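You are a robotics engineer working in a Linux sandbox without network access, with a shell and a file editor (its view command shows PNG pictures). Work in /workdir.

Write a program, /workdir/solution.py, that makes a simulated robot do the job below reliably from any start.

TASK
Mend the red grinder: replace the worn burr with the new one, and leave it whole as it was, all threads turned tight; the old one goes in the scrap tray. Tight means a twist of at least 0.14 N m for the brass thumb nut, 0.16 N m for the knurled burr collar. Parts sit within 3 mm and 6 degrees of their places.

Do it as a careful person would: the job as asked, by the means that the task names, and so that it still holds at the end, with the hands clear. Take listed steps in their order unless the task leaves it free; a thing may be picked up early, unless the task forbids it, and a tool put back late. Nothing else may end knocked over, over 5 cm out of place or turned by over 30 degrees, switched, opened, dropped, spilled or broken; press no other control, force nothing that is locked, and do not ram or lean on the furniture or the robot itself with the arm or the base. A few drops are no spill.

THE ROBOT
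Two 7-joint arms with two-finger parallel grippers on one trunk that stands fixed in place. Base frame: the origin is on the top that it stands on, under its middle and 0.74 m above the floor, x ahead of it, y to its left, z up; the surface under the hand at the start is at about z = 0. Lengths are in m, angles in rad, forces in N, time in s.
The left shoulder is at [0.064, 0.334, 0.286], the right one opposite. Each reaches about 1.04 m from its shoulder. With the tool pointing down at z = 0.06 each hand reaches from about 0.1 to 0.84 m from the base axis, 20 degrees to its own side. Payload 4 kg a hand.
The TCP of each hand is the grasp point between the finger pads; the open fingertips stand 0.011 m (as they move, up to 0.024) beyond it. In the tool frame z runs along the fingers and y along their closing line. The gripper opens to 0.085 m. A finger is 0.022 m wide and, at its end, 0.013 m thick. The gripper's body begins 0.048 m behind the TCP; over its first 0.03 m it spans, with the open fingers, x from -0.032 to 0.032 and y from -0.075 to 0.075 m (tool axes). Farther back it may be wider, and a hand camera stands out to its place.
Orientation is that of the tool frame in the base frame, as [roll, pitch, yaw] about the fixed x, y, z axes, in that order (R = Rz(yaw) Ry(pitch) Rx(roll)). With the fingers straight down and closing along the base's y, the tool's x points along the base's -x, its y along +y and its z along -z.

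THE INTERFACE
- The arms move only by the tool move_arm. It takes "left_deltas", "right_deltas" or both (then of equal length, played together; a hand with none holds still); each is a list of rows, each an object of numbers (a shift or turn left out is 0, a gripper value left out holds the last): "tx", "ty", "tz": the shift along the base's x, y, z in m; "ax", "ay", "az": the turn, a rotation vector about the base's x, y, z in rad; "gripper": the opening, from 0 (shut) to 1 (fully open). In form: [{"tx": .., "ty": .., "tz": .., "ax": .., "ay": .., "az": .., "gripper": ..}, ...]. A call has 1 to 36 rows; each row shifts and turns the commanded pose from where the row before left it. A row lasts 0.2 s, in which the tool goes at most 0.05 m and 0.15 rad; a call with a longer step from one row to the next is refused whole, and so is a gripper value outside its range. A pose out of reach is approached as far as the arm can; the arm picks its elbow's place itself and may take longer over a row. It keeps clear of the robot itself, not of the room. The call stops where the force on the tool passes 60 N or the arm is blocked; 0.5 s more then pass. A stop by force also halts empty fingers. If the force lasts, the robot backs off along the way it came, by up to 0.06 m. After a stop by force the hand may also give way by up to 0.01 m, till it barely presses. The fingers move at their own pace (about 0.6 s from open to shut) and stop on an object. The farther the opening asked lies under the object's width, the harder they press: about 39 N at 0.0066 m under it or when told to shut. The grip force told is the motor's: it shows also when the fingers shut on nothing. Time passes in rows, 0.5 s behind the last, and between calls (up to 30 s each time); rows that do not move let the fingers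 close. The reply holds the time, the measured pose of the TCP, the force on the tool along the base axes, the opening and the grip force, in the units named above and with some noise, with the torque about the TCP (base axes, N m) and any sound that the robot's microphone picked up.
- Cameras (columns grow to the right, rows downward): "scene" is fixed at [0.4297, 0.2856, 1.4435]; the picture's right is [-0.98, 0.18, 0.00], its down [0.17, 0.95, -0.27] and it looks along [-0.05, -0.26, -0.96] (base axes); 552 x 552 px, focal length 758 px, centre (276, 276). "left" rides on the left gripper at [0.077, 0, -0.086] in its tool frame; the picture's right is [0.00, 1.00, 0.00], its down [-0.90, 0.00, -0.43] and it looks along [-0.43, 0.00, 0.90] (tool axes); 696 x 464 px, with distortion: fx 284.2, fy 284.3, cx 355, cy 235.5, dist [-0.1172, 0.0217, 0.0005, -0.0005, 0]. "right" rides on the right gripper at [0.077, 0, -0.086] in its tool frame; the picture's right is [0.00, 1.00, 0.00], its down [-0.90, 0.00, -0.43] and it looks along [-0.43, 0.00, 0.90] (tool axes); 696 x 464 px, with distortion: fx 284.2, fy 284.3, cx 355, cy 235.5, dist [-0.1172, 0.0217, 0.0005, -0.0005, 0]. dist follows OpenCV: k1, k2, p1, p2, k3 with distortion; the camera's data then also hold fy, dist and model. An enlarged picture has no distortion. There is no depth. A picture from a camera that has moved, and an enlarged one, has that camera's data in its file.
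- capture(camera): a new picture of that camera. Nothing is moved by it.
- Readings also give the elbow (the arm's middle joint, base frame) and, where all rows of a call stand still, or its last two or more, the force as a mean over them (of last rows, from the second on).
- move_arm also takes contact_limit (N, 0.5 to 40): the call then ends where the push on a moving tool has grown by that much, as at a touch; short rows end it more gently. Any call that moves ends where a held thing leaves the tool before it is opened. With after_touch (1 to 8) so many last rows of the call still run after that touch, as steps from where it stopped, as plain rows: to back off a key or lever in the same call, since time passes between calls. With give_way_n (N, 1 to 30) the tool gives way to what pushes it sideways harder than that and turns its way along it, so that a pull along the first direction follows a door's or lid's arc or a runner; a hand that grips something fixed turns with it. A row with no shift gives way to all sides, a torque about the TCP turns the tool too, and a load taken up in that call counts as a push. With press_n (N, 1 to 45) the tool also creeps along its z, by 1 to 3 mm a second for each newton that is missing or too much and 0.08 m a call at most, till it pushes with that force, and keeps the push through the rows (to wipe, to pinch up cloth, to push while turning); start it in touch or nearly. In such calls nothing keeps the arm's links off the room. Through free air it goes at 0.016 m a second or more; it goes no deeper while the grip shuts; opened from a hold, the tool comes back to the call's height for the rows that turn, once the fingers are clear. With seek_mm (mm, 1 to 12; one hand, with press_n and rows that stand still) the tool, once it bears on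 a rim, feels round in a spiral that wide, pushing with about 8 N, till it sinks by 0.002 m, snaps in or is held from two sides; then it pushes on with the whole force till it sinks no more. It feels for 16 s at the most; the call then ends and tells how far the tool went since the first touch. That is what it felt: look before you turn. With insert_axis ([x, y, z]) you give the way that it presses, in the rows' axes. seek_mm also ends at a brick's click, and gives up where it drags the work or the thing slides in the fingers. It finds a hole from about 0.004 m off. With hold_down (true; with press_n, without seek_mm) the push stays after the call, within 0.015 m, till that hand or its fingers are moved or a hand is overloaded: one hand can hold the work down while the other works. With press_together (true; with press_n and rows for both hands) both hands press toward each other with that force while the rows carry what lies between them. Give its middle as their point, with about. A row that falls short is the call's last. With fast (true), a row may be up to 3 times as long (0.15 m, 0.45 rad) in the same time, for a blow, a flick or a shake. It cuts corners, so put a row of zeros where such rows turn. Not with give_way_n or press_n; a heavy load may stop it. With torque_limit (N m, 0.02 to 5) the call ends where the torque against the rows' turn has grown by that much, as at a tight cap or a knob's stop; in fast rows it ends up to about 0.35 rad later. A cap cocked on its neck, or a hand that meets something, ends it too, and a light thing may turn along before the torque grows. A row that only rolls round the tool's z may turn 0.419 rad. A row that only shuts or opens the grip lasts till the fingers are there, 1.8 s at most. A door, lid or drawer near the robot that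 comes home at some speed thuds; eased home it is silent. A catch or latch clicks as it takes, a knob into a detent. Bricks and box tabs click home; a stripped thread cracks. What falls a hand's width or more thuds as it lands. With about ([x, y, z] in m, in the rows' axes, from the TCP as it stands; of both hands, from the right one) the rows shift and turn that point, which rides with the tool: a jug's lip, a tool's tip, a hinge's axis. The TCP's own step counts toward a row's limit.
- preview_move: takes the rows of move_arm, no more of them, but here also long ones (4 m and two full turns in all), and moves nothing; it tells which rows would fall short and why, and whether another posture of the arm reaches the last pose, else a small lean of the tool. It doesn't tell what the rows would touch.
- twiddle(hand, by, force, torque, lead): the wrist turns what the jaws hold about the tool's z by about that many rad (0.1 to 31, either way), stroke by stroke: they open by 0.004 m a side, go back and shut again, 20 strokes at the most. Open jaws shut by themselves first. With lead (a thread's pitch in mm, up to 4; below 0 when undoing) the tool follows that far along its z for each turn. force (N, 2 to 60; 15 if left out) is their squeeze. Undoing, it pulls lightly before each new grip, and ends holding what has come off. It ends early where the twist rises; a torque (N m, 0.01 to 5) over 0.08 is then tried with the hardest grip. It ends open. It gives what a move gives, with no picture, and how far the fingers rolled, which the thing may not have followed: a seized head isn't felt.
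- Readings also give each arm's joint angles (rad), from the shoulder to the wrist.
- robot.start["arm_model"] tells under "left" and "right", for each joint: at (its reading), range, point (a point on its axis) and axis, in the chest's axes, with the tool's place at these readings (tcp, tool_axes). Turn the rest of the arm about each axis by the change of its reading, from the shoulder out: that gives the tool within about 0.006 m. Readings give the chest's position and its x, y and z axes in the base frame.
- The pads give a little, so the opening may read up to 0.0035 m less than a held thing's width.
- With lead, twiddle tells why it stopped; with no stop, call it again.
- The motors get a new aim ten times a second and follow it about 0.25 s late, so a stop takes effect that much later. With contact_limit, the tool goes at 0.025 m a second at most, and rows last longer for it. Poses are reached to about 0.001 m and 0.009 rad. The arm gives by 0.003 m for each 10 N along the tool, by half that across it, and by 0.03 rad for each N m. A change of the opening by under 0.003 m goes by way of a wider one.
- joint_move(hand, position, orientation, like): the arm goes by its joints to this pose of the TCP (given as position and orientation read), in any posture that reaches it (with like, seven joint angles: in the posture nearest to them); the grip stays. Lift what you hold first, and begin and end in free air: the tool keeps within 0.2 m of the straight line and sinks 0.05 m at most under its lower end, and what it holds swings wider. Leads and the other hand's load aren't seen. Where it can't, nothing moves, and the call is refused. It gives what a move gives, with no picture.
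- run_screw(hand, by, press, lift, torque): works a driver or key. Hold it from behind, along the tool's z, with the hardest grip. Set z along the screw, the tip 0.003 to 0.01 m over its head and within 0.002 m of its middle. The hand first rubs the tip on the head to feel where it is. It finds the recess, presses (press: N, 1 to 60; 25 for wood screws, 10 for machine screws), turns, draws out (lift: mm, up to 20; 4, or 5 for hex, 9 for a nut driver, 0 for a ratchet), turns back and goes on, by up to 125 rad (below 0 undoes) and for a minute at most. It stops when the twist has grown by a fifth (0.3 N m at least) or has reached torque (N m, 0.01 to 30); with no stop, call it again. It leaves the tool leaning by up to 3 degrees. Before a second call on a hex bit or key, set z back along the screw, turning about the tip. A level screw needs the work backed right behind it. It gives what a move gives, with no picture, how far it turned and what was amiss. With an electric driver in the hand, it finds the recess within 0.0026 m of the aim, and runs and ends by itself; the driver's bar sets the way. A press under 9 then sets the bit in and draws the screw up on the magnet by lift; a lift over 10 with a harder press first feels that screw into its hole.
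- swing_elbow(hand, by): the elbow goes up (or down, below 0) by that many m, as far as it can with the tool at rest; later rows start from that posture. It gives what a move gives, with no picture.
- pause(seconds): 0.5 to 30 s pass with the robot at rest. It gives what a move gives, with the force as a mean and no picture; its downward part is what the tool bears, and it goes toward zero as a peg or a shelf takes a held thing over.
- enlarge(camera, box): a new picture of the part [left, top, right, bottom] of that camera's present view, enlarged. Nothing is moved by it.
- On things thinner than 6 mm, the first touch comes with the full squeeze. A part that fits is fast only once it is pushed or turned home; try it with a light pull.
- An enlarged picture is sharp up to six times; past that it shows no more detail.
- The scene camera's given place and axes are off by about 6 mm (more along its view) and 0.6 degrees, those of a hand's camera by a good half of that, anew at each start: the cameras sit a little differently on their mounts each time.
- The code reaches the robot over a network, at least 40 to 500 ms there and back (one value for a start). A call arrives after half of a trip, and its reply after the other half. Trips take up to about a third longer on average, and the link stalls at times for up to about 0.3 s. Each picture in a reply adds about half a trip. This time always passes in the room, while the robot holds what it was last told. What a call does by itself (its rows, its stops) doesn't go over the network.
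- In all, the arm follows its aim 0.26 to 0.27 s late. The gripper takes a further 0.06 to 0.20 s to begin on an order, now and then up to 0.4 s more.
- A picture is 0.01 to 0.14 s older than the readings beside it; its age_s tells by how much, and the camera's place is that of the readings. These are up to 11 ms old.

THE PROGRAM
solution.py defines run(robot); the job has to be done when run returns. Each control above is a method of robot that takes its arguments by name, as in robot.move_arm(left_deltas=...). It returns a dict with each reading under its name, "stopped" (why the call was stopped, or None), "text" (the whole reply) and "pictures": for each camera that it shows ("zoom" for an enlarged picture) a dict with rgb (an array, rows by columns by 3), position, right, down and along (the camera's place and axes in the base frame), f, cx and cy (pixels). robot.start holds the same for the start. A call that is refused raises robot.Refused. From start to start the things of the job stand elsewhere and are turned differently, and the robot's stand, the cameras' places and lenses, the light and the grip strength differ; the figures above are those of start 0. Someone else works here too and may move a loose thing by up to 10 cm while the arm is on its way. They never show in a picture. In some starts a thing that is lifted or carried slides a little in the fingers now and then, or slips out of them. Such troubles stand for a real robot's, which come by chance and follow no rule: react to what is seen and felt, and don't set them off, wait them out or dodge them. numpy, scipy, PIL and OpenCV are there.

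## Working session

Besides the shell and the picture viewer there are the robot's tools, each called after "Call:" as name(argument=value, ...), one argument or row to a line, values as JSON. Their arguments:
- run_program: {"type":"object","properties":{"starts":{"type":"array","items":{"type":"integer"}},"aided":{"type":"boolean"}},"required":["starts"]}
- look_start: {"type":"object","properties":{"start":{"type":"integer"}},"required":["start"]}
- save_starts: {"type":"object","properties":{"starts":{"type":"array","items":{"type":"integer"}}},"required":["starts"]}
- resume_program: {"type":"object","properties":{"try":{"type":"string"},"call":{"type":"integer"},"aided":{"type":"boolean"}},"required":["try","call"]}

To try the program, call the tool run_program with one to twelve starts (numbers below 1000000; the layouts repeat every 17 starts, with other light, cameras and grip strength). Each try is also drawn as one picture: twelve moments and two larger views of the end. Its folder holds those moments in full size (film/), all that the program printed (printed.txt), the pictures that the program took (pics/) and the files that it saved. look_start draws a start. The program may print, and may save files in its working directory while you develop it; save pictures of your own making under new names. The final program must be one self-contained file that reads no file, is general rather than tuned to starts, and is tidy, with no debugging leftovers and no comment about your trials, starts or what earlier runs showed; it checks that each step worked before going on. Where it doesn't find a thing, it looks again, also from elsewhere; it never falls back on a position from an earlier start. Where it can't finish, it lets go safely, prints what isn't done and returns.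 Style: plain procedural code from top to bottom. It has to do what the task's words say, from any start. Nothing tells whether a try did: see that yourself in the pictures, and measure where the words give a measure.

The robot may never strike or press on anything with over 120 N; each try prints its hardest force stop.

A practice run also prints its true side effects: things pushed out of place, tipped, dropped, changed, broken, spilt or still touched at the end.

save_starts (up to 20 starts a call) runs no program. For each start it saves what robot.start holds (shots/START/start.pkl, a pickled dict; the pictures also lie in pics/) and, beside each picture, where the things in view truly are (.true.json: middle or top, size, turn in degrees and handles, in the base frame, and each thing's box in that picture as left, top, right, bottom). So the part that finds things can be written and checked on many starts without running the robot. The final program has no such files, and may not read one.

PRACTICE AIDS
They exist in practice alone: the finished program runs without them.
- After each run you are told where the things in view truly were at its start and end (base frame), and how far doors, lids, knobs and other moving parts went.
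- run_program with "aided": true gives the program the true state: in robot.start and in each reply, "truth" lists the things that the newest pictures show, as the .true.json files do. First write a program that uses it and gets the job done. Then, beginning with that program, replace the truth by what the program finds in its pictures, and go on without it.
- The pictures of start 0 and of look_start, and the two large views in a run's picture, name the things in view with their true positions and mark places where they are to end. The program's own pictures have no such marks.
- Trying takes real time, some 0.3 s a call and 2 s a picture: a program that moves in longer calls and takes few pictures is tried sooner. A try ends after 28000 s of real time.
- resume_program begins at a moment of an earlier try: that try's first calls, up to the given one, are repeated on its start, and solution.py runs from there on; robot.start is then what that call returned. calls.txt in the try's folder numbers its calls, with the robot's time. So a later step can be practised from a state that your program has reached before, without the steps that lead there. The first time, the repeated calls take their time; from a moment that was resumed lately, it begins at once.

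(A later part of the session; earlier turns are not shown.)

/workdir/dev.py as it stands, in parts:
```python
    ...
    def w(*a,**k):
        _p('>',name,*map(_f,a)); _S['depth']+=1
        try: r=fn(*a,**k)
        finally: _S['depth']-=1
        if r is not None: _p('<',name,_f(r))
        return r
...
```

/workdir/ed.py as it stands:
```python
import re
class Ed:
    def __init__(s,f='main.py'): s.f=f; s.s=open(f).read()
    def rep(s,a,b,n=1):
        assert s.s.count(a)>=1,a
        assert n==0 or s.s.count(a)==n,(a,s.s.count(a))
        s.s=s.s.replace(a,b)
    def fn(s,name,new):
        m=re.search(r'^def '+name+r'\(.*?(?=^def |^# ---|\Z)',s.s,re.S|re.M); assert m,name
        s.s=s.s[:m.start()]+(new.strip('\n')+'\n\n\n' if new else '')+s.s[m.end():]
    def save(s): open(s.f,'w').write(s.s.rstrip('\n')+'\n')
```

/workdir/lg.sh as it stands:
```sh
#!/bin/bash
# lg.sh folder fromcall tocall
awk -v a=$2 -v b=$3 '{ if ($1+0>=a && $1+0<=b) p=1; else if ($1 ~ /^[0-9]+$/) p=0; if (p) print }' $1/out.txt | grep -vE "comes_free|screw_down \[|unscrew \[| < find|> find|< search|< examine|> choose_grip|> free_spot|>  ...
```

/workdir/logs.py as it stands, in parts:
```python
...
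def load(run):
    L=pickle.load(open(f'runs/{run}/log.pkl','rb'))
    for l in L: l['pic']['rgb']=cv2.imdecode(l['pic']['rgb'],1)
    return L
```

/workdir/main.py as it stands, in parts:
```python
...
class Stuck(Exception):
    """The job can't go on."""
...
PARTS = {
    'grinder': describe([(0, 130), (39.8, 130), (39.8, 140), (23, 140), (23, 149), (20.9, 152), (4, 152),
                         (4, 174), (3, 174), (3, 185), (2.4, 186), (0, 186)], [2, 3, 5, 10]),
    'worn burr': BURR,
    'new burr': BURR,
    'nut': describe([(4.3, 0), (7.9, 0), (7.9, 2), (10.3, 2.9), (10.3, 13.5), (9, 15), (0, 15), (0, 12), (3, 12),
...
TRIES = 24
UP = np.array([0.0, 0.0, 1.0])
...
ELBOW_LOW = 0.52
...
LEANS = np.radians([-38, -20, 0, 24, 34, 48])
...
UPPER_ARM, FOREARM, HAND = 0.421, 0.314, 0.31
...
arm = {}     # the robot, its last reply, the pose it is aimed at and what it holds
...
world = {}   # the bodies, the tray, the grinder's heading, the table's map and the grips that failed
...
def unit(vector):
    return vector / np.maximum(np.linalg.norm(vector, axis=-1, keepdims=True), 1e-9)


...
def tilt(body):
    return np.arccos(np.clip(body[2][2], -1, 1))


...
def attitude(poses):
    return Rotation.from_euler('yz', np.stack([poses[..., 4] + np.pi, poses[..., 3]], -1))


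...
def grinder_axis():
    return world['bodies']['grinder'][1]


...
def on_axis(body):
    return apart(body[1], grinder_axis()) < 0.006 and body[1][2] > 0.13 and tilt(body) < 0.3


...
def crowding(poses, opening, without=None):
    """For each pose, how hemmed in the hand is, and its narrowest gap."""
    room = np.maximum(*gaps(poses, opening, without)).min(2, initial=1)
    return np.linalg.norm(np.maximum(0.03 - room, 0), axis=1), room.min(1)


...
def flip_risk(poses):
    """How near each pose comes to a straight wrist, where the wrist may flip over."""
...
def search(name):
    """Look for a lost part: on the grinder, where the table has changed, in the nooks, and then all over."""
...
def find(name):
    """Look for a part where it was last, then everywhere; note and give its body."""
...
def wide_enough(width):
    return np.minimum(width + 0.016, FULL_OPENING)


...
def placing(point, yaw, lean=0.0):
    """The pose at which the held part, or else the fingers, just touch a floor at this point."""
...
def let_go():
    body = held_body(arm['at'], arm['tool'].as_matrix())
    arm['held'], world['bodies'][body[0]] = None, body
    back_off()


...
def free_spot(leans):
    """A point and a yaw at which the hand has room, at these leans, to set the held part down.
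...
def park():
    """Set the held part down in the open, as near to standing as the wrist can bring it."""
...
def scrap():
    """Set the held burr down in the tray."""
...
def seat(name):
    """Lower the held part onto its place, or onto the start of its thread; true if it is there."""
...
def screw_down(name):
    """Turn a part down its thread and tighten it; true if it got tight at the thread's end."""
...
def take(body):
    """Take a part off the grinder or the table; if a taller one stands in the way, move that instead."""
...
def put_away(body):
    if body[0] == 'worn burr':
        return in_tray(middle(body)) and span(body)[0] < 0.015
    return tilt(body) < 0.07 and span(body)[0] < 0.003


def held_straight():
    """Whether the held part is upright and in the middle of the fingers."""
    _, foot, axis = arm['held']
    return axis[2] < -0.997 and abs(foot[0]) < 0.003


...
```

Call:
run_program(
  starts=[64,65,69,70,71,72,73,74,75,76],
  aided=true,
)

```text
start 64: the program ran to its end; ended at 1636 s after 1029 calls; force stops 0; side effects: gr burr worn was dropped, not set down; picture: runs/030_start64/film.png
truly, at the start (base frame, m): red grinder middle [0.378, -0.118, 0.093], turned 158.0 degrees; new burr middle [0.318, 0.157, 0.012], turned -38.0 degrees; bean funnel middle [0.366, -0.147, 0.223], turned 158.0 degrees; brass thumb nut middle [0.366, -0.147, 0.183], turned 158.0 degrees; knurled burr collar middle [0.366, -0.147, 0.173], turned 158.0 degrees; scrap top [0.191, 0.134, 0.004], turned 135.0 degrees; scrap tray middle [0.191, 0.134, 0.014], turned 135.0 degrees
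truly, at the end (base frame, m): red grinder middle [0.377, -0.119, 0.093], turned 159.0 degrees; new burr middle [0.27, -0.28, 0.012], turned 4.0 degrees; bean funnel middle [0.491, -0.26, 0.028], turned 158.0 degrees; brass thumb nut middle [0.529, -0.16, 0.008], turned -75.0 degrees; knurled burr collar middle [0.189, -0.059, 0.033], turned -87.0 degrees; worn burr middle [0.188, 0.126, 0.016], turned 158.0 degrees; scrap top [0.191, 0.134, 0.004], turned 135.0 degrees
DROP nut at [0.4132, -0.1526, 0.2471] call 168
The nut slipped out of the fingers.
DROP worn burr at [0.1902, 0.1338, 0.1138] call 206
The worn burr slipped out of the fingers.
DROP new burr at [0.3528, -0.0806, 0.217] call 239
The new burr slipped out of the fingers.
Stopped: the new burr could not be fitted. Not done: fit the new burr, fit the nut, fit the collar, fit the funnel, check the worn burr
1025 1629.6  > withdraw
1029 1636.0  END minelbow 0.4937 wall 2710 mount [-2.025, 2.998, -6.745, 1.629, 2.887, -2.967] bias [0.756, -0.405, 0.0] [76.741, -0.066, -86.275] heading 69.0

start 65: the program ran to its end; ended at 900 s after 446 calls; force stops 0; side effects: none; picture: runs/030_start65/film.png
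truly, at the start (base frame, m): red grinder middle [0.401, -0.025, 0.093], turned 113.0 degrees; new burr middle [0.329, -0.17, 0.012], turned 47.0 degrees; bean funnel middle [0.372, -0.037, 0.223], turned 113.0 degrees; knurled burr collar middle [0.372, -0.037, 0.173], turned 113.0 degrees; scrap top [0.253, 0.171, 0.004], turned -96.0 degrees; scrap tray middle [0.253, 0.171, 0.014], turned -96.0 degrees
truly, at the end (base frame, m): red grinder middle [0.401, -0.025, 0.093], turned 113.0 degrees; new burr middle [0.372, -0.038, 0.164], turned 149.0 degrees; bean funnel middle [0.372, -0.037, 0.223], turned 137.0 degrees; knurled burr collar middle [0.372, -0.037, 0.173], turned -25.0 degrees; worn burr middle [0.253, 0.171, 0.016], turned 67.0 degrees; scrap top [0.253, 0.171, 0.004], turned -96.0 degrees; scrap tray middle [0.253, 0.171, 0.014], turned -96.0 degrees
DROP funnel at [0.4408, -0.1657, 0.1989] call 46
The funnel slipped out of the fingers.
The funnel slipped out of the fingers.
DROP nut at [0.1908, 0.0396, 0.1024] call 244
The nut slipped out of the fingers.
The grinder is mended, and the worn burr is in the scrap tray.
 443  893.6  > withdraw
 446  899.7  END minelbow 0.4452 wall 1850 mount [-3.127, 1.118, -5.639, -1.138, 2.509, -2.137] bias [-0.629, 0.573, 0.0] [76.882, -0.054, -86.277] heading 27.0

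start 69: the program ran to its end; ended at 1045 s after 552 calls; force stops 0; side effects: none; picture: runs/030_start69/film.png
truly, at the start (base frame, m): red grinder middle [0.481, -0.116, 0.093], turned 146.0 degrees; new burr middle [0.277, -0.029, 0.012], turned 162.0 degrees; bean funnel middle [0.463, -0.142, 0.223], turned 146.0 degrees; knurled burr collar middle [0.463, -0.142, 0.173], turned 146.0 degrees; scrap top [0.191, 0.134, 0.004], turned 135.0 degrees; leaflet middle [0.478, -0.546, 0.133], turned 122.0 degrees; scrap tray middle [0.191, 0.134, 0.014], turned 135.0 degrees
truly, at the end (base frame, m): red grinder middle [0.481, -0.116, 0.093], turned 146.0 degrees; new burr middle [0.463, -0.143, 0.164], turned 131.0 degrees; bean funnel middle [0.464, -0.143, 0.223], turned -45.0 degrees; knurled burr collar middle [0.463, -0.142, 0.173], turned 4.0 degrees; worn burr middle [0.19, 0.135, 0.016], turned 149.0 degrees; scrap top [0.191, 0.134, 0.004], turned 135.0 degrees; scrap tray middle [0.191, 0.134, 0.014], turned 135.0 degrees
DROP funnel at [0.5494, -0.2509, 0.2189] call 43
The funnel slipped out of the fingers.
DROP collar at [0.3289, -0.2404, 0.1308] call 145
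The collar slipped out of the fingers.
DROP new burr at [0.3695, -0.0866, 0.1582] call 272
The new burr slipped out of the fingers.
The grinder is mended, and the worn burr is in the scrap tray.
 549 1039.6  > withdraw
 552 1044.5  END minelbow 0.4182 wall 1982 mount [0.164, -0.908, -2.617, -4.815, -5.564, 0.623] bias [0.59, 0.566, 0.0] [76.857, -0.161, -86.245] heading 57.00000000000001

start 70: the program ran to its end; ended at 996 s after 505 calls; force stops 0; side effects: gr burr worn was dropped, not set down; picture: runs/030_start70/film.png
truly, at the start (base frame, m): red grinder middle [0.344, -0.179, 0.093], turned 85.0 degrees; new burr middle [0.262, 0.192, 0.012], turned 51.0 degrees; bean funnel middle [0.313, -0.176, 0.223], turned 85.0 degrees; brass thumb nut middle [0.313, -0.176, 0.183], turned 85.0 degrees; knurled burr collar middle [0.313, -0.176, 0.173], turned 85.0 degrees; scrap top [0.12, 0.134, 0.004], turned 135.0 degrees
truly, at the end (base frame, m): red grinder middle [0.344, -0.178, 0.093], turned 85.0 degrees; new burr middle [0.312, -0.175, 0.164], turned 50.0 degrees; bean funnel middle [0.312, -0.175, 0.223], turned 167.0 degrees; knurled burr collar middle [0.312, -0.175, 0.173], turned 132.0 degrees; worn burr middle [0.12, 0.135, 0.016], turned 107.0 degrees; scrap top [0.12, 0.134, 0.004], turned 135.0 degrees; scrap tray middle [0.12, 0.134, 0.014], turned 135.0 degrees
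DROP collar at [0.4389, -0.2426, 0.158] call 84
The collar slipped out of the fingers.
DROP worn burr at [0.1202, 0.1375, 0.1502] call 235
The worn burr slipped out of the fingers.
DROP funnel at [0.3506, -0.2564, 0.2606] call 426
The funnel slipped out of the fingers.
The grinder is mended, and the worn burr is in the scrap tray.
 502  991.4  > withdraw
 505  996.3  END minelbow 0.4432 wall 1928 mount [-1.056, 1.427, -1.912, 4.258, -6.794, -7.538] bias [0.008, -0.833, 0.0] [76.708, -0.022, -86.25] heading 354.0

start 71: the program ran to its end; ended at 1171 s after 497 calls; force stops 0; side effects: none; picture: runs/030_start71/film.png
truly, at the start (base frame, m): red grinder middle [0.461, -0.253, 0.093], turned 91.0 degrees; new burr middle [0.369, -0.053, 0.012], turned 69.0 degrees; bean funnel middle [0.43, -0.253, 0.223], turned 91.0 degrees; knurled burr collar middle [0.43, -0.253, 0.173], turned 91.0 degrees; scrap top [0.191, 0.064, 0.004], turned 135.0 degrees; leaflet middle [0.341, -0.534, 0.133], turned 121.0 degrees
truly, at the end (base frame, m): red grinder middle [0.461, -0.253, 0.093], turned 91.0 degrees; new burr middle [0.429, -0.254, 0.164], turned 69.0 degrees; bean funnel middle [0.43, -0.254, 0.223], turned 91.0 degrees; knurled burr collar middle [0.429, -0.254, 0.173], turned -130.0 degrees; worn burr middle [0.188, 0.067, 0.016], turned 93.0 degrees; scrap top [0.191, 0.064, 0.004], turned 135.0 degrees; scrap tray middle [0.191, 0.064, 0.014], turned 135.0 degrees
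DROP collar at [0.3496, -0.2067, 0.24] call 85
The collar slipped out of the fingers.
DROP nut at [0.6154, -0.3158, 0.1014] call 229
The nut slipped out of the fingers.
DROP funnel at [0.5309, -0.4196, 0.139] call 453
The funnel slipped out of the fingers.
The grinder is mended, and the worn burr is in the scrap tray.
 494 1164.0  > withdraw
 497 1170.7  END minelbow 0.3845 wall 2075 mount [-1.378, -0.128, -0.649, 6.002, -5.474, -0.587] bias [-0.75, -0.246, 0.0] [76.744, -0.061, -86.003] heading 0.0

start 72: the program ran to its end; ended at 1283 s after 658 calls; force stops 0; side effects: none; picture: runs/030_start72/film.png
truly, at the start (base frame, m): red grinder middle [0.52, -0.142, 0.093], turned 134.0 degrees; new burr middle [0.434, -0.049, 0.012], turned 15.0 degrees; bean funnel middle [0.497, -0.164, 0.223], turned 134.0 degrees; brass thumb nut middle [0.497, -0.164, 0.183], turned 134.0 degrees; knurled burr collar middle [0.497, -0.164, 0.173], turned 134.0 degrees; worn burr middle [0.497, -0.164, 0.164], turned 134.0 degrees; scrap top [0.294, -0.007, 0.004], turned -60.0 degrees
truly, at the end (base frame, m): red grinder middle [0.517, -0.144, 0.093], turned 138.0 degrees; new burr middle [0.496, -0.168, 0.164], turned -87.0 degrees; bean funnel middle [0.496, -0.168, 0.223], turned -158.0 degrees; brass thumb nut middle [0.496, -0.168, 0.183], turned -6.0 degrees; knurled burr collar middle [0.496, -0.168, 0.173], turned 102.0 degrees; worn burr middle [0.294, -0.004, 0.016], turned 128.0 degrees; scrap top [0.294, -0.007, 0.004], turned -60.0 degrees; scrap tray middle [0.294, -0.007, 0.014], turned -60.0 degrees
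DROP worn burr at [0.4725, -0.1458, 0.255] call 177
The worn burr slipped out of the fingers.
DROP nut at [0.529, -0.1927, 0.249] call 234
The nut slipped out of the fingers.
DROP funnel at [0.4963, -0.1671, 0.2986] call 529
The funnel slipped out of the fingers.
The funnel slipped out of the fingers.
The grinder is mended, and the worn burr is in the scrap tray.
 655 1278.1  > withdraw
 658 1283.1  END minelbow 0.3493 wall 2321 mount [1.769, 3.121, 1.511, -1.89, 0.85, -2.285] bias [-0.726, 0.053, 0.0] [76.825, -0.003, -86.19] heading 45.0

start 73: the program ran to its end; ended at 1109 s after 548 calls; force stops 0; side effects: none; picture: runs/030_start73/film.png
truly, at the start (base frame, m): red grinder middle [0.499, -0.257, 0.093], turned 131.0 degrees; new burr middle [0.291, -0.078, 0.012], turned 137.0 degrees; bean funnel middle [0.476, -0.278, 0.223], turned 131.0 degrees; brass thumb nut middle [0.476, -0.278, 0.183], turned 131.0 degrees; knurled burr collar middle [0.476, -0.278, 0.173], turned 131.0 degrees; scrap top [0.191, 0.064, 0.004], turned 135.0 degrees; leaflet middle [0.363, -0.545, 0.133], turned 141.0 degrees
truly, at the end (base frame, m): red grinder middle [0.498, -0.258, 0.093], turned 131.0 degrees; new burr middle [0.475, -0.279, 0.164], turned 136.0 degrees; bean funnel middle [0.475, -0.279, 0.223], turned -165.0 degrees; brass thumb nut middle [0.475, -0.278, 0.183], turned -59.0 degrees; knurled burr collar middle [0.475, -0.278, 0.173], turned -35.0 degrees; worn burr middle [0.19, 0.065, 0.016], turned 134.0 degrees; scrap top [0.191, 0.064, 0.004], turned 135.0 degrees; scrap tray middle [0.191, 0.064, 0.014], turned 135.0 degrees
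DROP funnel at [0.5432, -0.3598, 0.2362] call 47
The funnel slipped out of the fingers.
DROP collar at [0.382, -0.2454, 0.2404] call 112
The collar slipped out of the fingers.
DROP nut at [0.3894, -0.1611, 0.0725] call 238
The nut slipped out of the fingers.
The grinder is mended, and the worn burr is in the scrap tray.
 548 1106.9     go_up [0.19, 0.0646, 0.3997] F [-0.1, 0.0, -0.5] M 0.02 o 0.0853 j7 -0.632 j5 0.136 e 0.6912 hardest press of base, trunk or arm so far: 65 N stops so far: 1
 548 1108.8  END minelbow 0.3393 wall 2010 mount [1.951, 5.033, -0.13, -5.385, 0.281, 2.072] bias [0.155, -0.711, 0.0] [77.636, -0.123, -85.788] heading 42.0

start 74: the program ran to its end; ended at 1177 s after 645 calls; force stops 0; side effects: gr burr worn was dropped, not set down; picture: runs/030_start74/film.png
truly, at the start (base frame, m): red grinder middle [0.366, -0.065, 0.093], turned 133.0 degrees; new burr middle [0.261, 0.046, 0.012], turned 61.0 degrees; bean funnel middle [0.343, -0.087, 0.223], turned 133.0 degrees; brass thumb nut middle [0.343, -0.087, 0.183], turned 133.0 degrees; knurled burr collar middle [0.343, -0.087, 0.173], turned 133.0 degrees; scrap top [0.18, 0.15, 0.004], turned -136.0 degrees; scrap tray middle [0.18, 0.15, 0.014], turned -136.0 degrees
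truly, at the end (base frame, m): red grinder middle [0.366, -0.066, 0.093], turned 133.0 degrees; new burr middle [0.342, -0.087, 0.164], turned -72.0 degrees; bean funnel middle [0.343, -0.087, 0.223], turned 132.0 degrees; knurled burr collar middle [0.342, -0.087, 0.173], turned -8.0 degrees; worn burr middle [0.195, 0.131, 0.016], turned 53.0 degrees; scrap top [0.18, 0.15, 0.004], turned -136.0 degrees; scrap tray middle [0.18, 0.15, 0.014], turned -136.0 degrees
DROP worn burr at [0.1794, 0.1511, 0.1878] call 185
The worn burr slipped out of the fingers.
DROP new burr at [0.2962, -0.0112, 0.2084] call 226
The new burr slipped out of the fingers.
DROP nut at [0.4484, -0.1403, 0.1505] call 406
The nut slipped out of the fingers.
The grinder is mended, and the worn burr is in the scrap tray.
 642 1170.8  > withdraw
 645 1176.7  END minelbow 0.4881 wall 2157 mount [-0.46, 2.232, 5.591, -0.878, 0.409, 8.574] bias [-0.605, 0.804, 0.0] [76.839, -0.022, -86.091] heading 45.0

start 75: the program ran to its end; ended at 1481 s after 850 calls; force stops 0; side effects: none; picture: runs/030_start75/film.png
truly, at the start (base frame, m): red grinder middle [0.349, -0.146, 0.093], turned 115.0 degrees; new burr middle [0.341, 0.059, 0.012], turned -152.0 degrees; bean funnel middle [0.32, -0.16, 0.223], turned 115.0 degrees; brass thumb nut middle [0.32, -0.16, 0.183], turned 115.0 degrees; knurled burr collar middle [0.32, -0.16, 0.173], turned 115.0 degrees; scrap top [0.12, 0.064, 0.004], turned 135.0 degrees
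truly, at the end (base frame, m): red grinder middle [0.348, -0.146, 0.093], turned 116.0 degrees; new burr middle [0.319, -0.16, 0.164], turned 81.0 degrees; bean funnel middle [0.319, -0.16, 0.223], turned 115.0 degrees; knurled burr collar middle [0.32, -0.16, 0.173], turned -17.0 degrees; worn burr middle [0.119, 0.07, 0.016], turned -67.0 degrees; scrap top [0.12, 0.064, 0.004], turned 135.0 degrees; scrap tray middle [0.12, 0.064, 0.014], turned 135.0 degrees
DROP nut at [0.3169, -0.1357, 0.2579] call 163
The nut slipped out of the fingers.
The nut slipped out of the fingers.
The nut slipped out of the fingers.
DROP worn burr at [0.253, -0.0852, 0.2117] call 446
The worn burr slipped out of the fingers.
DROP new burr at [0.3186, -0.1119, 0.2332] call 532
The new burr slipped out of the fingers.
The grinder is mended, and the worn burr is in the scrap tray.
 847 1476.8  > withdraw
 850 1481.4  END minelbow 0.3983 wall 2564 mount [-0.42, -0.973, 4.404, 0.034, 2.426, 5.895] bias [0.166, 0.999, 0.0] [76.763, 0.062, -86.111] heading 27.0

start 76: the program ran to its end; ended at 806 s after 423 calls; force stops 0; side effects: gr burr worn was dropped, not set down; picture: runs/030_start76/film.png
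truly, at the start (base frame, m): red grinder middle [0.514, -0.182, 0.093], turned 122.0 degrees; new burr middle [0.407, 0.082, 0.012], turned 104.0 degrees; bean funnel middle [0.487, -0.198, 0.223], turned 122.0 degrees; brass thumb nut middle [0.487, -0.198, 0.183], turned 122.0 degrees; knurled burr collar middle [0.487, -0.198, 0.173], turned 122.0 degrees; scrap top [0.296, -0.004, 0.004], turned -120.0 degrees; scrap tray middle [0.296, -0.004, 0.014], turned -120.0 degrees; leaflet middle [0.381, -0.556, 0.133], turned 145.0 degrees
truly, at the end (base frame, m): red grinder middle [0.514, -0.182, 0.093], turned 122.0 degrees; new burr middle [0.487, -0.199, 0.164], turned 104.0 degrees; bean funnel middle [0.486, -0.198, 0.223], turned 121.0 degrees; brass thumb nut middle [0.487, -0.198, 0.183], turned -47.0 degrees; knurled burr collar middle [0.487, -0.198, 0.173], turned -127.0 degrees; worn burr middle [0.26, 0.011, 0.016], turned 75.0 degrees; scrap top [0.288, 0.001, 0.004], turned -121.0 degrees; scrap tray middle [0.288, 0.001, 0.014], turned -121.0 degrees
DROP nut at [0.3992, -0.3078, 0.1214] call 162
The nut slipped out of the fingers.
DROP worn burr at [0.2932, -0.0025, 0.1883] call 194
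The worn burr slipped out of the fingers.
DROP collar at [0.3853, -0.1994, 0.2385] call 326
The collar slipped out of the fingers.
The grinder is mended, and the worn burr is in the scrap tray.
 420  800.3  > withdraw
 423  805.7  END minelbow 0.4937 wall 1597 mount [-0.744, 0.35, 2.618, 3.154, 3.722, 1.238] bias [0.196, 0.859, 0.0] [76.664, -0.065, -86.3] heading 33.0
```

```bash
cd /workdir && cp main_v5.py solution.py; ./lg.sh runs/030_start64 236 470 150 | head -90
```

```text
237 > seat new burr
DROP new burr at [0.3528, -0.0806, 0.217] call 239
The new burr slipped out of the fingers.
244 examine_axis #38 0.35 <new burr [367.1, -147.7, 158.5] t1> err [15.3, -87.8, 141.5] t2
244 > search new burr
244 > examine_top new burr
248 examine_top #40 0.22 <new burr [333.5, -179.1, 151.2] t109> err [-11.9, -109.9, 118.3] t2
248 > changed_places new burr
257 < changed_places [[0.148, -0.028, 0.0], [0.445, -0.258, 0.0], [0.475, -0.218, 0.0], [0.183, -0.103, 0.0], [0.355, -0.058, 0.0], [-0.15, -0.223, 0.
260 examine #45 0.32 <new burr [137.0, -58.9, 19.0] t114> err [-206.7, 8.2, -15.0] t2
263 examine #46 0.21 <new burr [140.9, -63.9, 18.7] t113> err [-203.1, 3.6, -15.0] t2
263 examine #46 0.27 <new burr [161.7, -54.7, 28.4] t125> err [-200.0, 7.4, -7.4] t2
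266 examine #47 0.28 <new burr [457.4, -272.6, 19.1] t115> err [113.2, -205.0, -15.0] t2
269 examine #48 0.16 <new burr [468.3, -238.5, 19.3] t116> err [109.9, -169.8, -15.0] t2
269 examine #48 0.26 <new burr [448.6, -268.2, 15.5] t103> err [106.0, -201.3, -16.3] t2
272 examine #49 0.20 <new burr [494.9, -247.6, 19.1] t115> err [134.3, -181.0, -15.0] t2
275 examine #50 0.20 <new burr [209.3, -70.2, 19.1] t115> err [-150.2, -18.0, -15.0] t2
278 examine #51 0.79 <new burr [352.3, -60.8, 16.0] t2> err [-0.0, -0.7, -1.0] t2
281 examine #52 0.73 <new burr [352.1, -60.6, 16.4] t1> err [-0.2, -0.6, -0.6] t2
281 > pick <new burr [352.1, -60.6, 16.4] t1>
282 < choose_grip [-1.2, -0.663, 0.0]
288 swing e [0.2698, -0.1292, 0.5889] [0.3484, -0.0525, 0.1462] None
291 pick #53 0.70 <new burr [352.6, -60.5, 16.5] t1> err [0.3, -0.5, -0.5] t2
293 close_on [0.3479, -0.0502, 0.0436] F [0.2, 0.8, -0.4] o 0.0504 e 0.5378
305 > park
306 < free_spot [[0.27, -0.28, 0.0],-1.200]
314 set_down [0.2675, -0.2687, 0.0266] F [-0.7, -0.1, 0.5] o 0.0338 e 0.583 TOUCH25 
321 examine #54 0.87 <new burr [271.6, -278.1, 0.0] t0> err [-0.4, -0.1, 0.0] t0
321 > pick <new burr [271.6, -278.1, 0.0] t0>
328 < choose_grip [-1.2, -0.663, 0.0]
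333 pick #55 0.81 <new burr [271.9, -277.9, 0.1] t0> err [-0.0, 0.1, 0.1] t0
335 close_on [0.2679, -0.2669, 0.0266] F [0.3, 0.8, 0.4] o 0.05 e 0.5848
344 > park
345 < free_spot [[0.27, -0.28, 0.0],-1.200]
349 set_down [0.2653, -0.2674, 0.0275] F [-0.9, 1.0, 0.1] o 0.0328 e 0.5787 TOUCH24 
356 examine #56 0.86 <new burr [269.2, -278.8, 0.0] t0> err [0.2, -0.9, 0.0] t0
356 > pick <new burr [269.2, -278.8, 0.0] t0>
362 < choose_grip [-1.2, -0.663, 0.0]
368 pick #57 0.80 <new burr [269.8, -278.9, 0.0] t0> err [0.8, -0.9, 0.0] t0
370 close_on [0.2673, -0.2668, 0.0265] F [0.1, 0.7, 0.8] o 0.0503 e 0.5798
378 > park
379 < free_spot [[0.27, -0.28, 0.0],-1.200]
384 set_down [0.2663, -0.2693, 0.0279] F [-0.1, 0.4, 0.2] o 0.0331 e 0.5787 TOUCH25 
391 examine #58 0.89 <new burr [270.5, -279.7, -0.0] t0> err [0.4, -0.7, -0.0] t0
391 > pick <new burr [270.5, -279.7, -0.0] t0>
397 < choose_grip [-1.2, -0.663, 0.0]
402 pick #59 0.80 <new burr [270.7, -279.6, 0.1] t0> err [0.7, -0.6, 0.1] t0
404 close_on [0.267, -0.269, 0.0274] F [0.0, -0.4, 0.5] o 0.0491 e 0.5781
409 > park
410 < free_spot [[0.27, -0.28, 0.0],-1.200]
414 set_down [0.2669, -0.2695, 0.0274] F [0.6, 0.3, 0.7] o 0.0331 e 0.5776 TOUCH25 
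421 examine #60 0.88 <new burr [270.8, -280.0, 0.0] t0> err [-0.2, -0.0, 0.0] t0
421 > pick <new burr [270.8, -280.0, 0.0] t0>
427 < choose_grip [-1.2, -0.663, 0.0]
432 pick #61 0.80 <new burr [270.6, -280.1, 0.0] t0> err [-0.4, -0.0, 0.0] t0
434 close_on [0.2662, -0.2694, 0.0268] F [0.1, 0.1, 0.3] o 0.0493 e 0.5756
439 > park
440 < free_spot [[0.27, -0.28, 0.0],-1.200]
444 set_down [0.2648, -0.2689, 0.0269] F [-0.8, 0.8, -0.9] o 0.0329 e 0.5759 TOUCH25 
451 examine #62 0.88 <new burr [269.0, -279.9, 0.0] t0> err [-0.1, -0.9, 0.0] t0
451 > pick <new burr [269.0, -279.9, 0.0] t0>
457 < choose_grip [-1.2, -0.663, 0.0]
462 pick #63 0.80 <new burr [269.1, -279.7, 0.1] t0> err [0.1, -0.7, 0.1] t0
464 close_on [0.2647, -0.27, 0.0263] F [-0.5, -0.1, -1.2] o 0.049 e 0.5751
```

```bash
cd /workdir && n=$(grep -m1 "leant\|hardest press" runs/030_start73/out.txt | awk '{print $1}'); awk -v a=$((n-22)) -v b=$((n+10)) '$1>=a && $1<=b' runs/030_start73/out.txt | sed -E 's/ +/ /g' | cut -c1-330; echo; grep -B7 "^The nut slipped" runs/030_start75/out.txt | sed -E 's/ +/ /g' | cut -c1-190 | tail -18; grep -h STOPPED runs/030*/out.txt | sed -E 's/.*STOPPED=//' | cut -c1-80 | sort | uniq -c
```

```text
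 255 577.0 examine #45 0.73 <nut [391.5, -156.5, 10.0] t90> err [-0.1, -0.1, 0.1] t90 3.6s
 255 577.0 < examine <nut [391.5, -156.5, 10.0] t90>
 255 577.0 < search <nut [391.5, -156.5, 10.0] t90>
 255 577.0 < find <nut [391.5, -156.5, 10.0] t90>
 255 577.0 > pick <nut [391.5, -156.5, 10.0] t90>
 255 577.0 > choose_grip <nut [391.5, -156.5, 10.0] t90>
 256 577.0 < choose_grip [-1.767, -0.349, 0.0]
 262 590.0 pick #46 0.84 <nut [391.4, -155.9, 10.1] t90> err [-0.1, 0.5, 0.1] t90 0.1s
 264 591.6 close_on [0.3937, -0.1404, 0.0285] F [0.1, -0.2, 0.3] M -0.03 o 0.0364 j7 -0.134 j5 0.958 e 0.5191
 272 607.4 > park
 272 607.4 > free_spot [0.838]
 273 607.4 < free_spot [[0.65, -0.32, 0.0],-1.200]
 277 615.7 travel [0.622, -0.3245, 0.1187] F [0.3, 0.2, -0.4] M -0.01 o 0.0188 j7 1.375 j5 0.677 e 0.3581 STOPPED='stopped in row 5 (right hand): the arm was blocked (upper arm on something outside); the commanded pose is now the measured one' the right upper arm leant on something, up to 33 N hardest press of base, trunk or arm
 277 618.4 > go_home
 278 618.4 go_up [0.6216, -0.3239, 0.1683] F [0.1, 0.4, -1.1] M 0.01 o 0.0188 j7 1.344 j5 0.618 e 0.3894 hardest press of base, trunk or arm so far: 65 N stops so far: 1
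 279 619.6 swing e [0.3504, -0.4866, 0.5406] [0.6219, -0.3242, 0.1682] None
 280 623.0 go_up [0.6223, -0.3244, 0.3626] F [0.4, 0.9, -1.5] M 0.0 o 0.0188 j7 1.613 j5 -0.061 e 0.62 hardest press of base, trunk or arm so far: 65 N stops so far: 1
 281 624.9 go_up [0.6227, -0.3249, 0.3998] F [0.8, 0.1, -1.3] M 0.01 o 0.0188 j7 1.588 j5 0.038 e 0.6123 hardest press of base, trunk or arm so far: 65 N stops so far: 1
 281 625.9 > by_joints [0.38, -0.2, 0.45, -1.571, 0.0] [0.400,0.200,0]
 282 625.9 by_joints [0.38, -0.1998, 0.4497] F [0.0, 0.1, -0.1] M -0.02 o 0.0188 j7 1.182 j5 0.003 e 0.7075 hardest press of base, trunk or arm so far: 65 N stops so far: 1
 283 628.7 travel [0.4403, -0.2318, 0.37] F [-0.1, 0.4, -0.7] M 0.0 o 0.0188 j7 1.567 j5 -0.19 e 0.6992 hardest press of base, trunk or arm so far: 65 N stops so far: 1
 284 630.5 travel [0.5183, -0.2656, 0.2703] F [-0.2, 0.1, 0.2] M 0.01 o 0.0188 j7 2.016 j5 -0.429 e 0.6617 hardest press of base, trunk or arm so far: 65 N stops so far: 1
 285 632.3 travel [0.5943, -0.3032, 0.1729] F [-0.5, 0.5, -0.1] M -0.01 o 0.0188 j7 2.255 j5 -0.545 e 0.5516 hardest press of base, trunk or arm so far: 65 N stops so far: 1
 286 634.1 travel [0.6563, -0.3338, 0.0686] F [-0.2, -0.6, 0.1] M 0.0 o 0.0188 j7 2.253 j5 -0.576 e 0.3676 hardest press of base, trunk or arm so far: 65 N stops so far: 1
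 287 636.0 swing e [0.4492, -0.4646, 0.3702] [0.6561, -0.3335, 0.0688] None

--
 223 441.8 < choose_grip [-1.208, -0.349, 0.0]
 230 452.9 pick #34 0.77 <nut [531.8, -207.0, 9.8] t90> err [0.1, 0.0, -0.3] t90 0.1s
 232 453.9 close_on [0.5272, -0.193, 0.0264] F [-0.2, -0.9, -0.3] M -0.01 o 0.0363 j7 1.531 j5 -0.077 e 0.5535
 241 469.3 > park
 241 469.3 > free_spot [0.838]
 242 469.3 < free_spot [[0.51, -0.2, 0.0],-0.600]
 247 479.9 travel [0.5224, -0.204, 0.1029] F [-0.3, 0.2, -0.6] M 0.0 o 0.0001 j7 2.321 j5 -0.623 e 0.5813 STOPPED='stopped in row 3 (right hand): the held thing left the tool; the commanded 
The nut slipped out of the fingers.
--
 313 586.6 swing e [0.4066, -0.4321, 0.5017] [0.5368, -0.2172, 0.0647] None
 314 587.5 pick #44 0.76 <nut [527.8, -194.8, 10.1] t90> err [-0.5, 0.2, 0.1] t90 0.1s
 316 588.6 close_on [0.5376, -0.216, 0.0256] F [-1.1, -0.1, -0.3] M 0.02 o 0.0368 j7 2.466 j5 -0.588 e 0.475
 327 605.9 > park
 327 605.9 > free_spot [-0.663]
 328 605.9 < free_spot [[0.51, -0.2, 0.0],-2.400]
 330 613.0 travel [0.524, -0.1929, 0.1166] F [0.1, -1.0, -0.1] M 0.0 o 0.0 j7 0.391 j5 -0.562 e 0.4953 STOPPED='stopped in row 5 (right hand): the held thing left the tool; the commanded pos
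The nut slipped out of the fingers.
      3 'stopped in row 3 (right hand): it sank and bears again, or is held from two sid
      1 'stopped in row 3 (right hand): the held thing left the tool; the commanded pose
      1 'stopped in row 5 (right hand): the arm was blocked (upper arm on something outs
      3 'stopped in row 5 (right hand): the held thing left the tool; the commanded pose
```

```bash
cd /workdir && python3 - <<'E'
import glob,re,numpy as np, main as M
sh=np.array([0.064,-0.334,0.286])
def best(p):
    f=M.attitude(p[None]).apply(M.UP)[0]; w=p[:3]-0.31*f-sh; L=np.linalg.norm(w)
    return sh[2]+0.421*np.sin(np.arcsin(w[2]/L)+np.arccos(np.clip((L*L+.421**2-.314**2)/(2*L*.421),-1,1))),L
for f in sorted(glob.glob('runs/0[23][079]_*/out.txt')):
    if f[5:8] in('020',): continue
    yaw=lean=None; seen=set(); lines=open(f).read().split('\n')
    for k,l in enumerate(lines):
        m=re.search(r'< choose_grip \[([-\d.]+), ([-\d.]+)',l)
        if m: yaw,lean=map(float,m.groups()); tag=l.split()[0]+' grip'
        m=re.search(r'> free_spot \[([-\d.]+)',l)
        if m: lean=float(m.group(1))
        m=re.search(r'< free_spot .*\],([-\d.]+)\]',l)
        if m: yaw=float(m.group(1)); tag=l.split()[0]+' spot'
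        m=re.search(r'(\w+) (\[[-\d., ]+\]) F .* e ([\d.]+)',l)
        if m and float(m.group(3))<0.41 and (tag,) not in seen:
            seen.add((tag,)); p=np.r_[eval(m.group(2)),yaw,lean]
            sw=re.search(r'swing e (\[.*?\])',lines[k+1]+lines[k+2])
            print(f[5:-8],tag,m.group(1),p.round(2),'e',m.group(3),'best %.2f L %.2f'%best(p),sw and sw.group(1))
E
awk '$1>=230 && $1<=247' runs/030_start75/out.txt | sed -E 's/ +/ /g' | cut -c1-130; sed -n '232,247p' runs/030_start75/calls.txt | tr '\n' ';'
```

```text
027_start42 462 grip travel [ 0.67 -0.26  0.1  -1.5   0.84] e 0.3701 best 0.48 L 0.64 [0.4118, -0.4744, 0.4643]
027_start42 514 spot set_down [ 0.57 -0.34  0.05 -0.9   0.84] e 0.4045 best 0.41 L 0.68 None
027_start52 75 grip close_on [ 0.39 -0.21  0.04 -2.99  0.42] e 0.3894 best 0.64 L 0.23 None
027_start52 99 spot set_down [ 0.59 -0.25  0.04 -4.2  -0.66] e 0.378 best 0.48 L 0.63 None
027_start53 294 spot set_down [ 0.57 -0.3   0.02 -1.5  -0.66] e 0.3898 best 0.52 L 0.54 None
027_start53 357 grip close_on [ 0.57 -0.27  0.03 -2.4  -0.66] e 0.4089 best 0.43 L 0.67 None
027_start53 375 spot set_down [ 0.57 -0.3   0.02 -1.5  -0.66] e 0.3926 best 0.52 L 0.54 None
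027_start56 610 spot set_down [ 0.61 -0.38  0.05 -1.2   0.84] e 0.3925 best 0.40 L 0.69 None
027_start58 328 spot set_down [ 0.54 -0.17  0.03 -2.4  -0.66] e 0.408 best 0.41 L 0.68 None
029_start60 268 spot set_down [ 0.56 -0.21  0.02 -0.9  -0.66] e 0.3994 best 0.55 L 0.47 None
029_start60 311 spot set_down [ 0.56 -0.21  0.02 -0.9   0.84] e 0.4056 best 0.43 L 0.64 None
029_start62 63 grip travel [ 0.38 -0.27  0.15 -1.13  0.84] e 0.3461 best 0.62 L 0.44 [0.2251, -0.6126, 0.5466]
029_start62 88 spot travel [ 0.51 -0.36  0.11 -1.2  -0.66] e 0.4048 best 0.63 L 0.41 [0.3609, -0.5126, 0.5167]
029_start67 323 spot travel [ 0.66 -0.32  0.07 -1.2  -0.66] e 0.3772 best 0.54 L 0.56 [0.4457, -0.4742, 0.3771]
029_start69 164 spot set_down [ 0.61 -0.24  0.06 -1.2   0.84] e 0.3875 best 0.45 L 0.64 None
030_start71 263 spot travel [ 0.65 -0.31  0.1  -1.5   0.84] e 0.3845 best 0.48 L 0.64 [0.4103, -0.4703, 0.4718]
030_start72 305 grip close_on [ 0.58 -0.22  0.03 -3.6  -0.66] e 0.4063 best 0.41 L 0.68 None
030_start72 326 spot travel [ 0.67 -0.34  0.07 -1.5  -0.66] e 0.371 best 0.50 L 0.62 [0.4233, -0.4922, 0.4249]
030_start72 367 spot travel [ 0.66 -0.31  0.07 -1.2   0.84] e 0.3778 best 0.39 L 0.70 [0.449, -0.4649, 0.3777]
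030_start73 273 spot travel [ 0.62 -0.32  0.12 -1.2   0.84] e 0.3581 best 0.45 L 0.67 None
030_start75 305 grip travel [ 0.54 -0.21  0.11 -1.2   0.84] e 0.3983 best 0.53 L 0.56 [0.356, -0.4236, 0.567]
 230 452.9 pick #34 0.77 <nut [531.8, -207.0, 9.8] t90> err [0.1, 0.0, -0.3] t90 0.1s
 232 453.9 close_on [0.5272, -0.193, 0.0264] F [-0.2, -0.9, -0.3] M -0.01 o 0.0363 j7 1.531 j5 -0.077 e 0.5535
 241 469.3 > park
 241 469.3 > free_spot [0.838]
 242 469.3 < free_spot [[0.51, -0.2, 0.0],-0.600]
 247 479.9 travel [0.5224, -0.204, 0.1029] F [-0.3, 0.2, -0.6] M 0.0 o 0.0001 j7 2.321 j5 -0.623 e 0.5813 STOPPED='stopped in row 
 247 481.1 > find nut
232 456.4 s move_arm;233 457.4 s move_arm;234 458.4 s move_arm;235 459.8 s move_arm;236 461.4 s move_arm;237 463.0 s move_arm;238 464.6 s move_arm;239 466.2 s move_arm;240 467.9 s move_arm;241 469.3 s move_arm;242 473.3 s preview_move;243 475.0 s move_arm;244 476.6 s move_arm;245 478.3 s move_arm;246 479.9 s move_arm;247 481.1 s move_arm;
```

```bash
cd /workdir && python3 - <<'E'
from ed import Ed
e=Ed()
e.fn('flip_risk','''
def awkwardness(poses):
    """A cost for poses near a straight wrist, which may flip over, and for those that keep the elbow low."""
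    fingers = attitude(poses).apply(UP)
    wrist = poses[:, :3] - HAND * fingers
    way = wrist - arm['shoulder']
    length, outward = np.linalg.norm(way, axis=1), unit(way * [1, 1, 0])
    corner = np.arccos(np.clip((length ** 2 + FOREARM ** 2 - UPPER_ARM ** 2) / (2 * length * FOREARM), -1, 1))
    slant = np.arccos(-way[:, 2] / length) - corner
    bend = slant - np.arctan2((fingers * outward).sum(1), -fingers[:, 2])
    return 0.2 * np.clip(0.3 - bend, 0, 0.4) + np.maximum(ELBOW_LOW - wrist[:, 2] - FOREARM * np.cos(slant), 0)
''')
e.rep("0.2 * flip_risk(poses)","awkwardness(poses)",2)
e.rep("stage = 5 if not options","stage = 3 if not options")
e.rep("free_spot([lean] if stands else LEANS[[0, -1]])","free_spot({lean, 0} if stands else LEANS[[0, -1]])")
e.fn('remove','''
def remove(name):
    """Take a part off the grinder, and see it standing on the table or, if worn, lying in the tray.

    A part that has fallen is taken up and set down anew, unless the fingers can't get at it.
    """
    retakes = 0
    for _ in range(TRIES):
        try:
            body = find(name)
            if put_away(body) and retakes <= 0:
                return
            retakes -= 1
            take(body)
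            if arm['held']:
                scrap() if name == 'worn burr' else park()
                retakes = 0
        except Slipped:
            print(f'The {name} slipped out of the fingers.')
            retakes = 4
    raise Stuck(f'the {name} could not be taken off and put away')
''')
e.fn('fit','''
def fit(name):
    """Put a part on the grinder, tighten it if it has a thread, and see that it sits right."""
    part, fitted = PARTS[name], False
    for _ in range(TRIES):
        try:
            body = find(name)
            if fitted and on_axis(body) and abs(body[1][2] - part['seat']) < 0.0028 and tilt(body) < 0.07:
                world['bodies'][name] = (name, grinder_axis() + part['seat'] * UP, UP)
                return
            fitted = False
            take(body)
            if not arm['held']:
                continue
            if not (held_straight() and seat(name)):
                park()
            elif part['thread']:
                fitted = screw_down(name)
            else:
                let_go()
                fitted = True
        except Slipped:
            print(f'The {name} slipped out of the fingers.')
    raise Stuck(f'the {name} could not be fitted')
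''')
e.save()
E
awk 'length>120' main.py
cat > t21.py <<'E'
import pickle,numpy as np, main as M
L=pickle.load(open('lay.pkl','rb'))
for k,W,nb,hull,dt in L:
    M.world.clear(); M.world.update(W); M.world['table top']=hull; M.world['bodies']={'grinder':W['bodies']['grinder'],'new burr':nb}
    M.reachable=lambda p:True; M.arm.update(shoulder=np.array([0.064,-0.334,0.286]),held=None)
    s=f'{k:2d} '
    for n in ('funnel','collar'):
        M.arm['held']=(n,np.array([0,0,M.PARTS[n]['waist'][0]+0.01]),-M.UP); M.arm['reply']={'right_opening':2*M.PARTS[n]['radius']}
        p,y=M.free_spot({0}); M.world['bodies'][n]=(n,p,M.UP); s+=f'{p[:2].round(2)} '
    for leans in ({0.838,0},{-0.663,0},M.LEANS[[0,-1]]):
        l=max(leans,key=abs); ax=M.attitude(np.r_[0,0,0,0,l]).inv().apply(M.UP)
        M.arm['held']=('nut',np.array([0,0,0.012])-0.008*ax,ax); M.arm['reply']={'right_opening':0.019}
        p,y=M.free_spot(leans); P=np.array([M.placing(p,y,l) for l in leans])
        s+=f"| {p[:2].round(2)} {y:.1f} awk {M.awkwardness(P).max():.2f} gap {M.crowding(P,0.035)[1].min():.3f} in {dt[int((p[0]+0.15)/M.CELL),int((p[1]+0.8)/M.CELL)]:.2f}"
    print(s,flush=True)
E
python3 t21.py
```

```text
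 0 [ 0.49 -0.3 ] [ 0.23 -0.08] | [ 0.33 -0.24] -0.6 awk 0.02 gap 0.004 in 0.33| [ 0.27 -0.22] -3.6 awk 0.05 gap 0.014 in 0.34| [ 0.31 -0.22] -3.9 awk 0.00 gap -0.006 in 0.33
 1 [ 0.57 -0.28] [ 0.33 -0.24] | [0.39 0.02] -3.6 awk 0.00 gap 0.016 in 0.15| [ 0.25 -0.14] -1.2 awk 0.03 gap 0.024 in 0.33| [0.35 0.04] -3.6 awk 0.00 gap 0.004 in 0.17
 2 [ 0.41 -0.36] [ 0.53 -0.28] | [ 0.41 -0.04] -3.6 awk 0.00 gap 0.032 in 0.13| [ 0.23 -0.04] -2.1 awk 0.00 gap 0.033 in 0.26| [ 0.39 -0.04] -3.6 awk 0.00 gap 0.025 in 0.15
 3 [ 0.53 -0.42] [ 0.65 -0.34] | [ 0.29 -0.16] -4.2 awk 0.02 gap 0.013 in 0.30| [ 0.33 -0.14] -1.5 awk 0.00 gap 0.024 in 0.26| [ 0.27 -0.06] -3.9 awk 0.00 gap 0.009 in 0.24
 4 [ 0.31 -0.16] [ 0.53 -0.34] | [ 0.37 -0.26] -0.6 awk 0.01 gap 0.013 in 0.32| [ 0.41 -0.3 ] -1.2 awk 0.00 gap 0.002 in 0.31| [ 0.33 -0.06] -1.2 awk 0.00 gap -0.016 in 0.25
 5 [ 0.59 -0.4 ] [ 0.31 -0.24] | [ 0.45 -0.1 ] -3.9 awk 0.00 gap 0.027 in 0.15| [ 0.39 -0.16] -1.8 awk 0.00 gap 0.024 in 0.23| [ 0.45 -0.08] -3.9 awk 0.00 gap -0.012 in 0.13
 6 [ 0.41 -0.24] [ 0.51 -0.16] | [ 0.29 -0.26] -4.2 awk 0.05 gap 0.020 in 0.33| [ 0.29 -0.24] -0.9 awk 0.04 gap 0.014 in 0.34| [ 0.27 -0.2 ] -0.9 awk 0.00 gap 0.002 in 0.34
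 7 [ 0.43 -0.28] [ 0.27 -0.02] | [ 0.53 -0.2 ] -4.2 awk 0.00 gap 0.022 in 0.11| [ 0.53 -0.2 ] -1.2 awk 0.00 gap 0.025 in 0.11| [ 0.53 -0.2 ] -4.2 awk 0.01 gap 0.023 in 0.11
 8 [ 0.53 -0.36] [ 0.31 -0.2 ] | [ 0.37 -0.3 ] -0.6 awk 0.01 gap 0.010 in 0.34| [ 0.37 -0.28] -3.9 awk 0.01 gap 0.007 in 0.32| [ 0.35 -0.12] -1.2 awk 0.00 gap -0.026 in 0.23
10 [ 0.49 -0.3 ] [ 0.29 -0.14] | [ 0.61 -0.22] -1.8 awk 0.01 gap 0.015 in 0.12| [ 0.33 -0.02] -1.2 awk 0.00 gap 0.019 in 0.17| [ 0.61 -0.3 ] -1.5 awk 0.06 gap 0.014 in 0.17
11 [ 0.43 -0.32] [ 0.19 -0.06] | [ 0.53 -0.22] -4.2 awk 0.00 gap 0.024 in 0.12| [ 0.53 -0.24] -1.5 awk 0.00 gap 0.032 in 0.14| [ 0.53 -0.2 ] -1.5 awk 0.01 gap 0.027 in 0.11
12 [ 0.47 -0.2 ] [ 0.45 -0.06] | [0.37 0.02] -3.6 awk 0.00 gap 0.012 in 0.12| [ 0.55 -0.34] -1.8 awk 0.01 gap 0.026 in 0.24| [ 0.27 -0.02] -0.6 awk 0.00 gap -0.014 in 0.21
13 [ 0.49 -0.26] [ 0.55 -0.14] | [ 0.21 -0.06] -4.2 awk 0.01 gap 0.012 in 0.33| [ 0.25 -0.02] -2.7 awk 0.00 gap 0.026 in 0.28| [ 0.21 -0.04] -0.9 awk 0.00 gap -0.028 in 0.32
14 [ 0.45 -0.18] [ 0.21 -0.14] | [ 0.19 -0.04] -4.2 awk 0.01 gap 0.027 in 0.28| [0.19 0.02] -0.9 awk 0.00 gap 0.020 in 0.24| [0.11 0.16] -3.0 awk 0.02 gap 0.015 in 0.20
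15 [ 0.51 -0.42] [ 0.61 -0.34] | [ 0.59 -0.18] -3.9 awk 0.00 gap 0.024 in 0.11| [ 0.59 -0.22] -1.2 awk 0.00 gap 0.028 in 0.13| [ 0.27 -0.2 ] -0.9 awk 0.00 gap -0.018 in 0.34
16 [ 0.33 -0.26] [ 0.61 -0.24] | [ 0.19 -0.06] -4.2 awk 0.01 gap 0.007 in 0.35| [ 0.21 -0.02] -1.5 awk 0.00 gap 0.016 in 0.30| [ 0.21 -0.14] -1.2 awk 0.04 gap -0.015 in 0.31
```

```bash
cd /workdir && python3 - <<'E'
from ed import Ed
e=Ed()
e.rep("best = np.argsort(-merit)[:60]","best = np.argsort(-merit)[:60 * len(leans) ** 2]")
e.rep("""        cost += crowding(poses, wide_enough(arm['reply']['right_opening']))[0] + awkwardness(poses)
""","""        hemmed, gap = crowding(poses, wide_enough(arm['reply']['right_opening']))
        cost += hemmed + 10 * np.maximum(0.015 - gap, 0) + awkwardness(poses)
""")
e.save()
E
/usr/bin/time -v python3 t21.py 2>&1 | grep -E "awk|Maximum res|Elapsed|Error"
```

```text
(no output)
```

```bash
cd /workdir && time python3 t21.py
```

```text
 0 [ 0.49 -0.3 ] [ 0.23 -0.08] | [ 0.65 -0.36] -4.2 awk 0.01 gap 0.021 in 0.19| [ 0.43 -0.  ] -0.9 awk 0.00 gap 0.030 in 0.09| [0.39 0.04] -3.6 awk 0.02 gap 0.016 in 0.09
 1 [ 0.57 -0.28] [ 0.33 -0.24] | [0.39 0.02] -3.6 awk 0.00 gap 0.016 in 0.15| [ 0.25 -0.14] -1.2 awk 0.03 gap 0.024 in 0.33| [0.43 0.06] -3.6 awk 0.05 gap 0.023 in 0.10
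 2 [ 0.41 -0.36] [ 0.53 -0.28] | [ 0.41 -0.04] -3.6 awk 0.00 gap 0.032 in 0.13| [ 0.23 -0.04] -2.1 awk 0.00 gap 0.033 in 0.26| [ 0.39 -0.04] -3.6 awk 0.00 gap 0.025 in 0.15
 3 [ 0.53 -0.42] [ 0.65 -0.34] | [ 0.27 -0.16] -4.2 awk 0.03 gap 0.019 in 0.31| [ 0.33 -0.14] -1.5 awk 0.00 gap 0.024 in 0.26| [ 0.51 -0.1 ] -3.9 awk 0.03 gap 0.023 in 0.11
 4 [ 0.31 -0.16] [ 0.53 -0.34] | [ 0.37 -0.26] -0.6 awk 0.01 gap 0.013 in 0.32| [ 0.33 -0.06] -0.9 awk 0.00 gap 0.015 in 0.25| [0.43 0.06] -0.6 awk 0.07 gap 0.015 in 0.10
Still running in the background as job /tmp/bash_jobs.1000/85fe9f080be8 (pid 4148).
```

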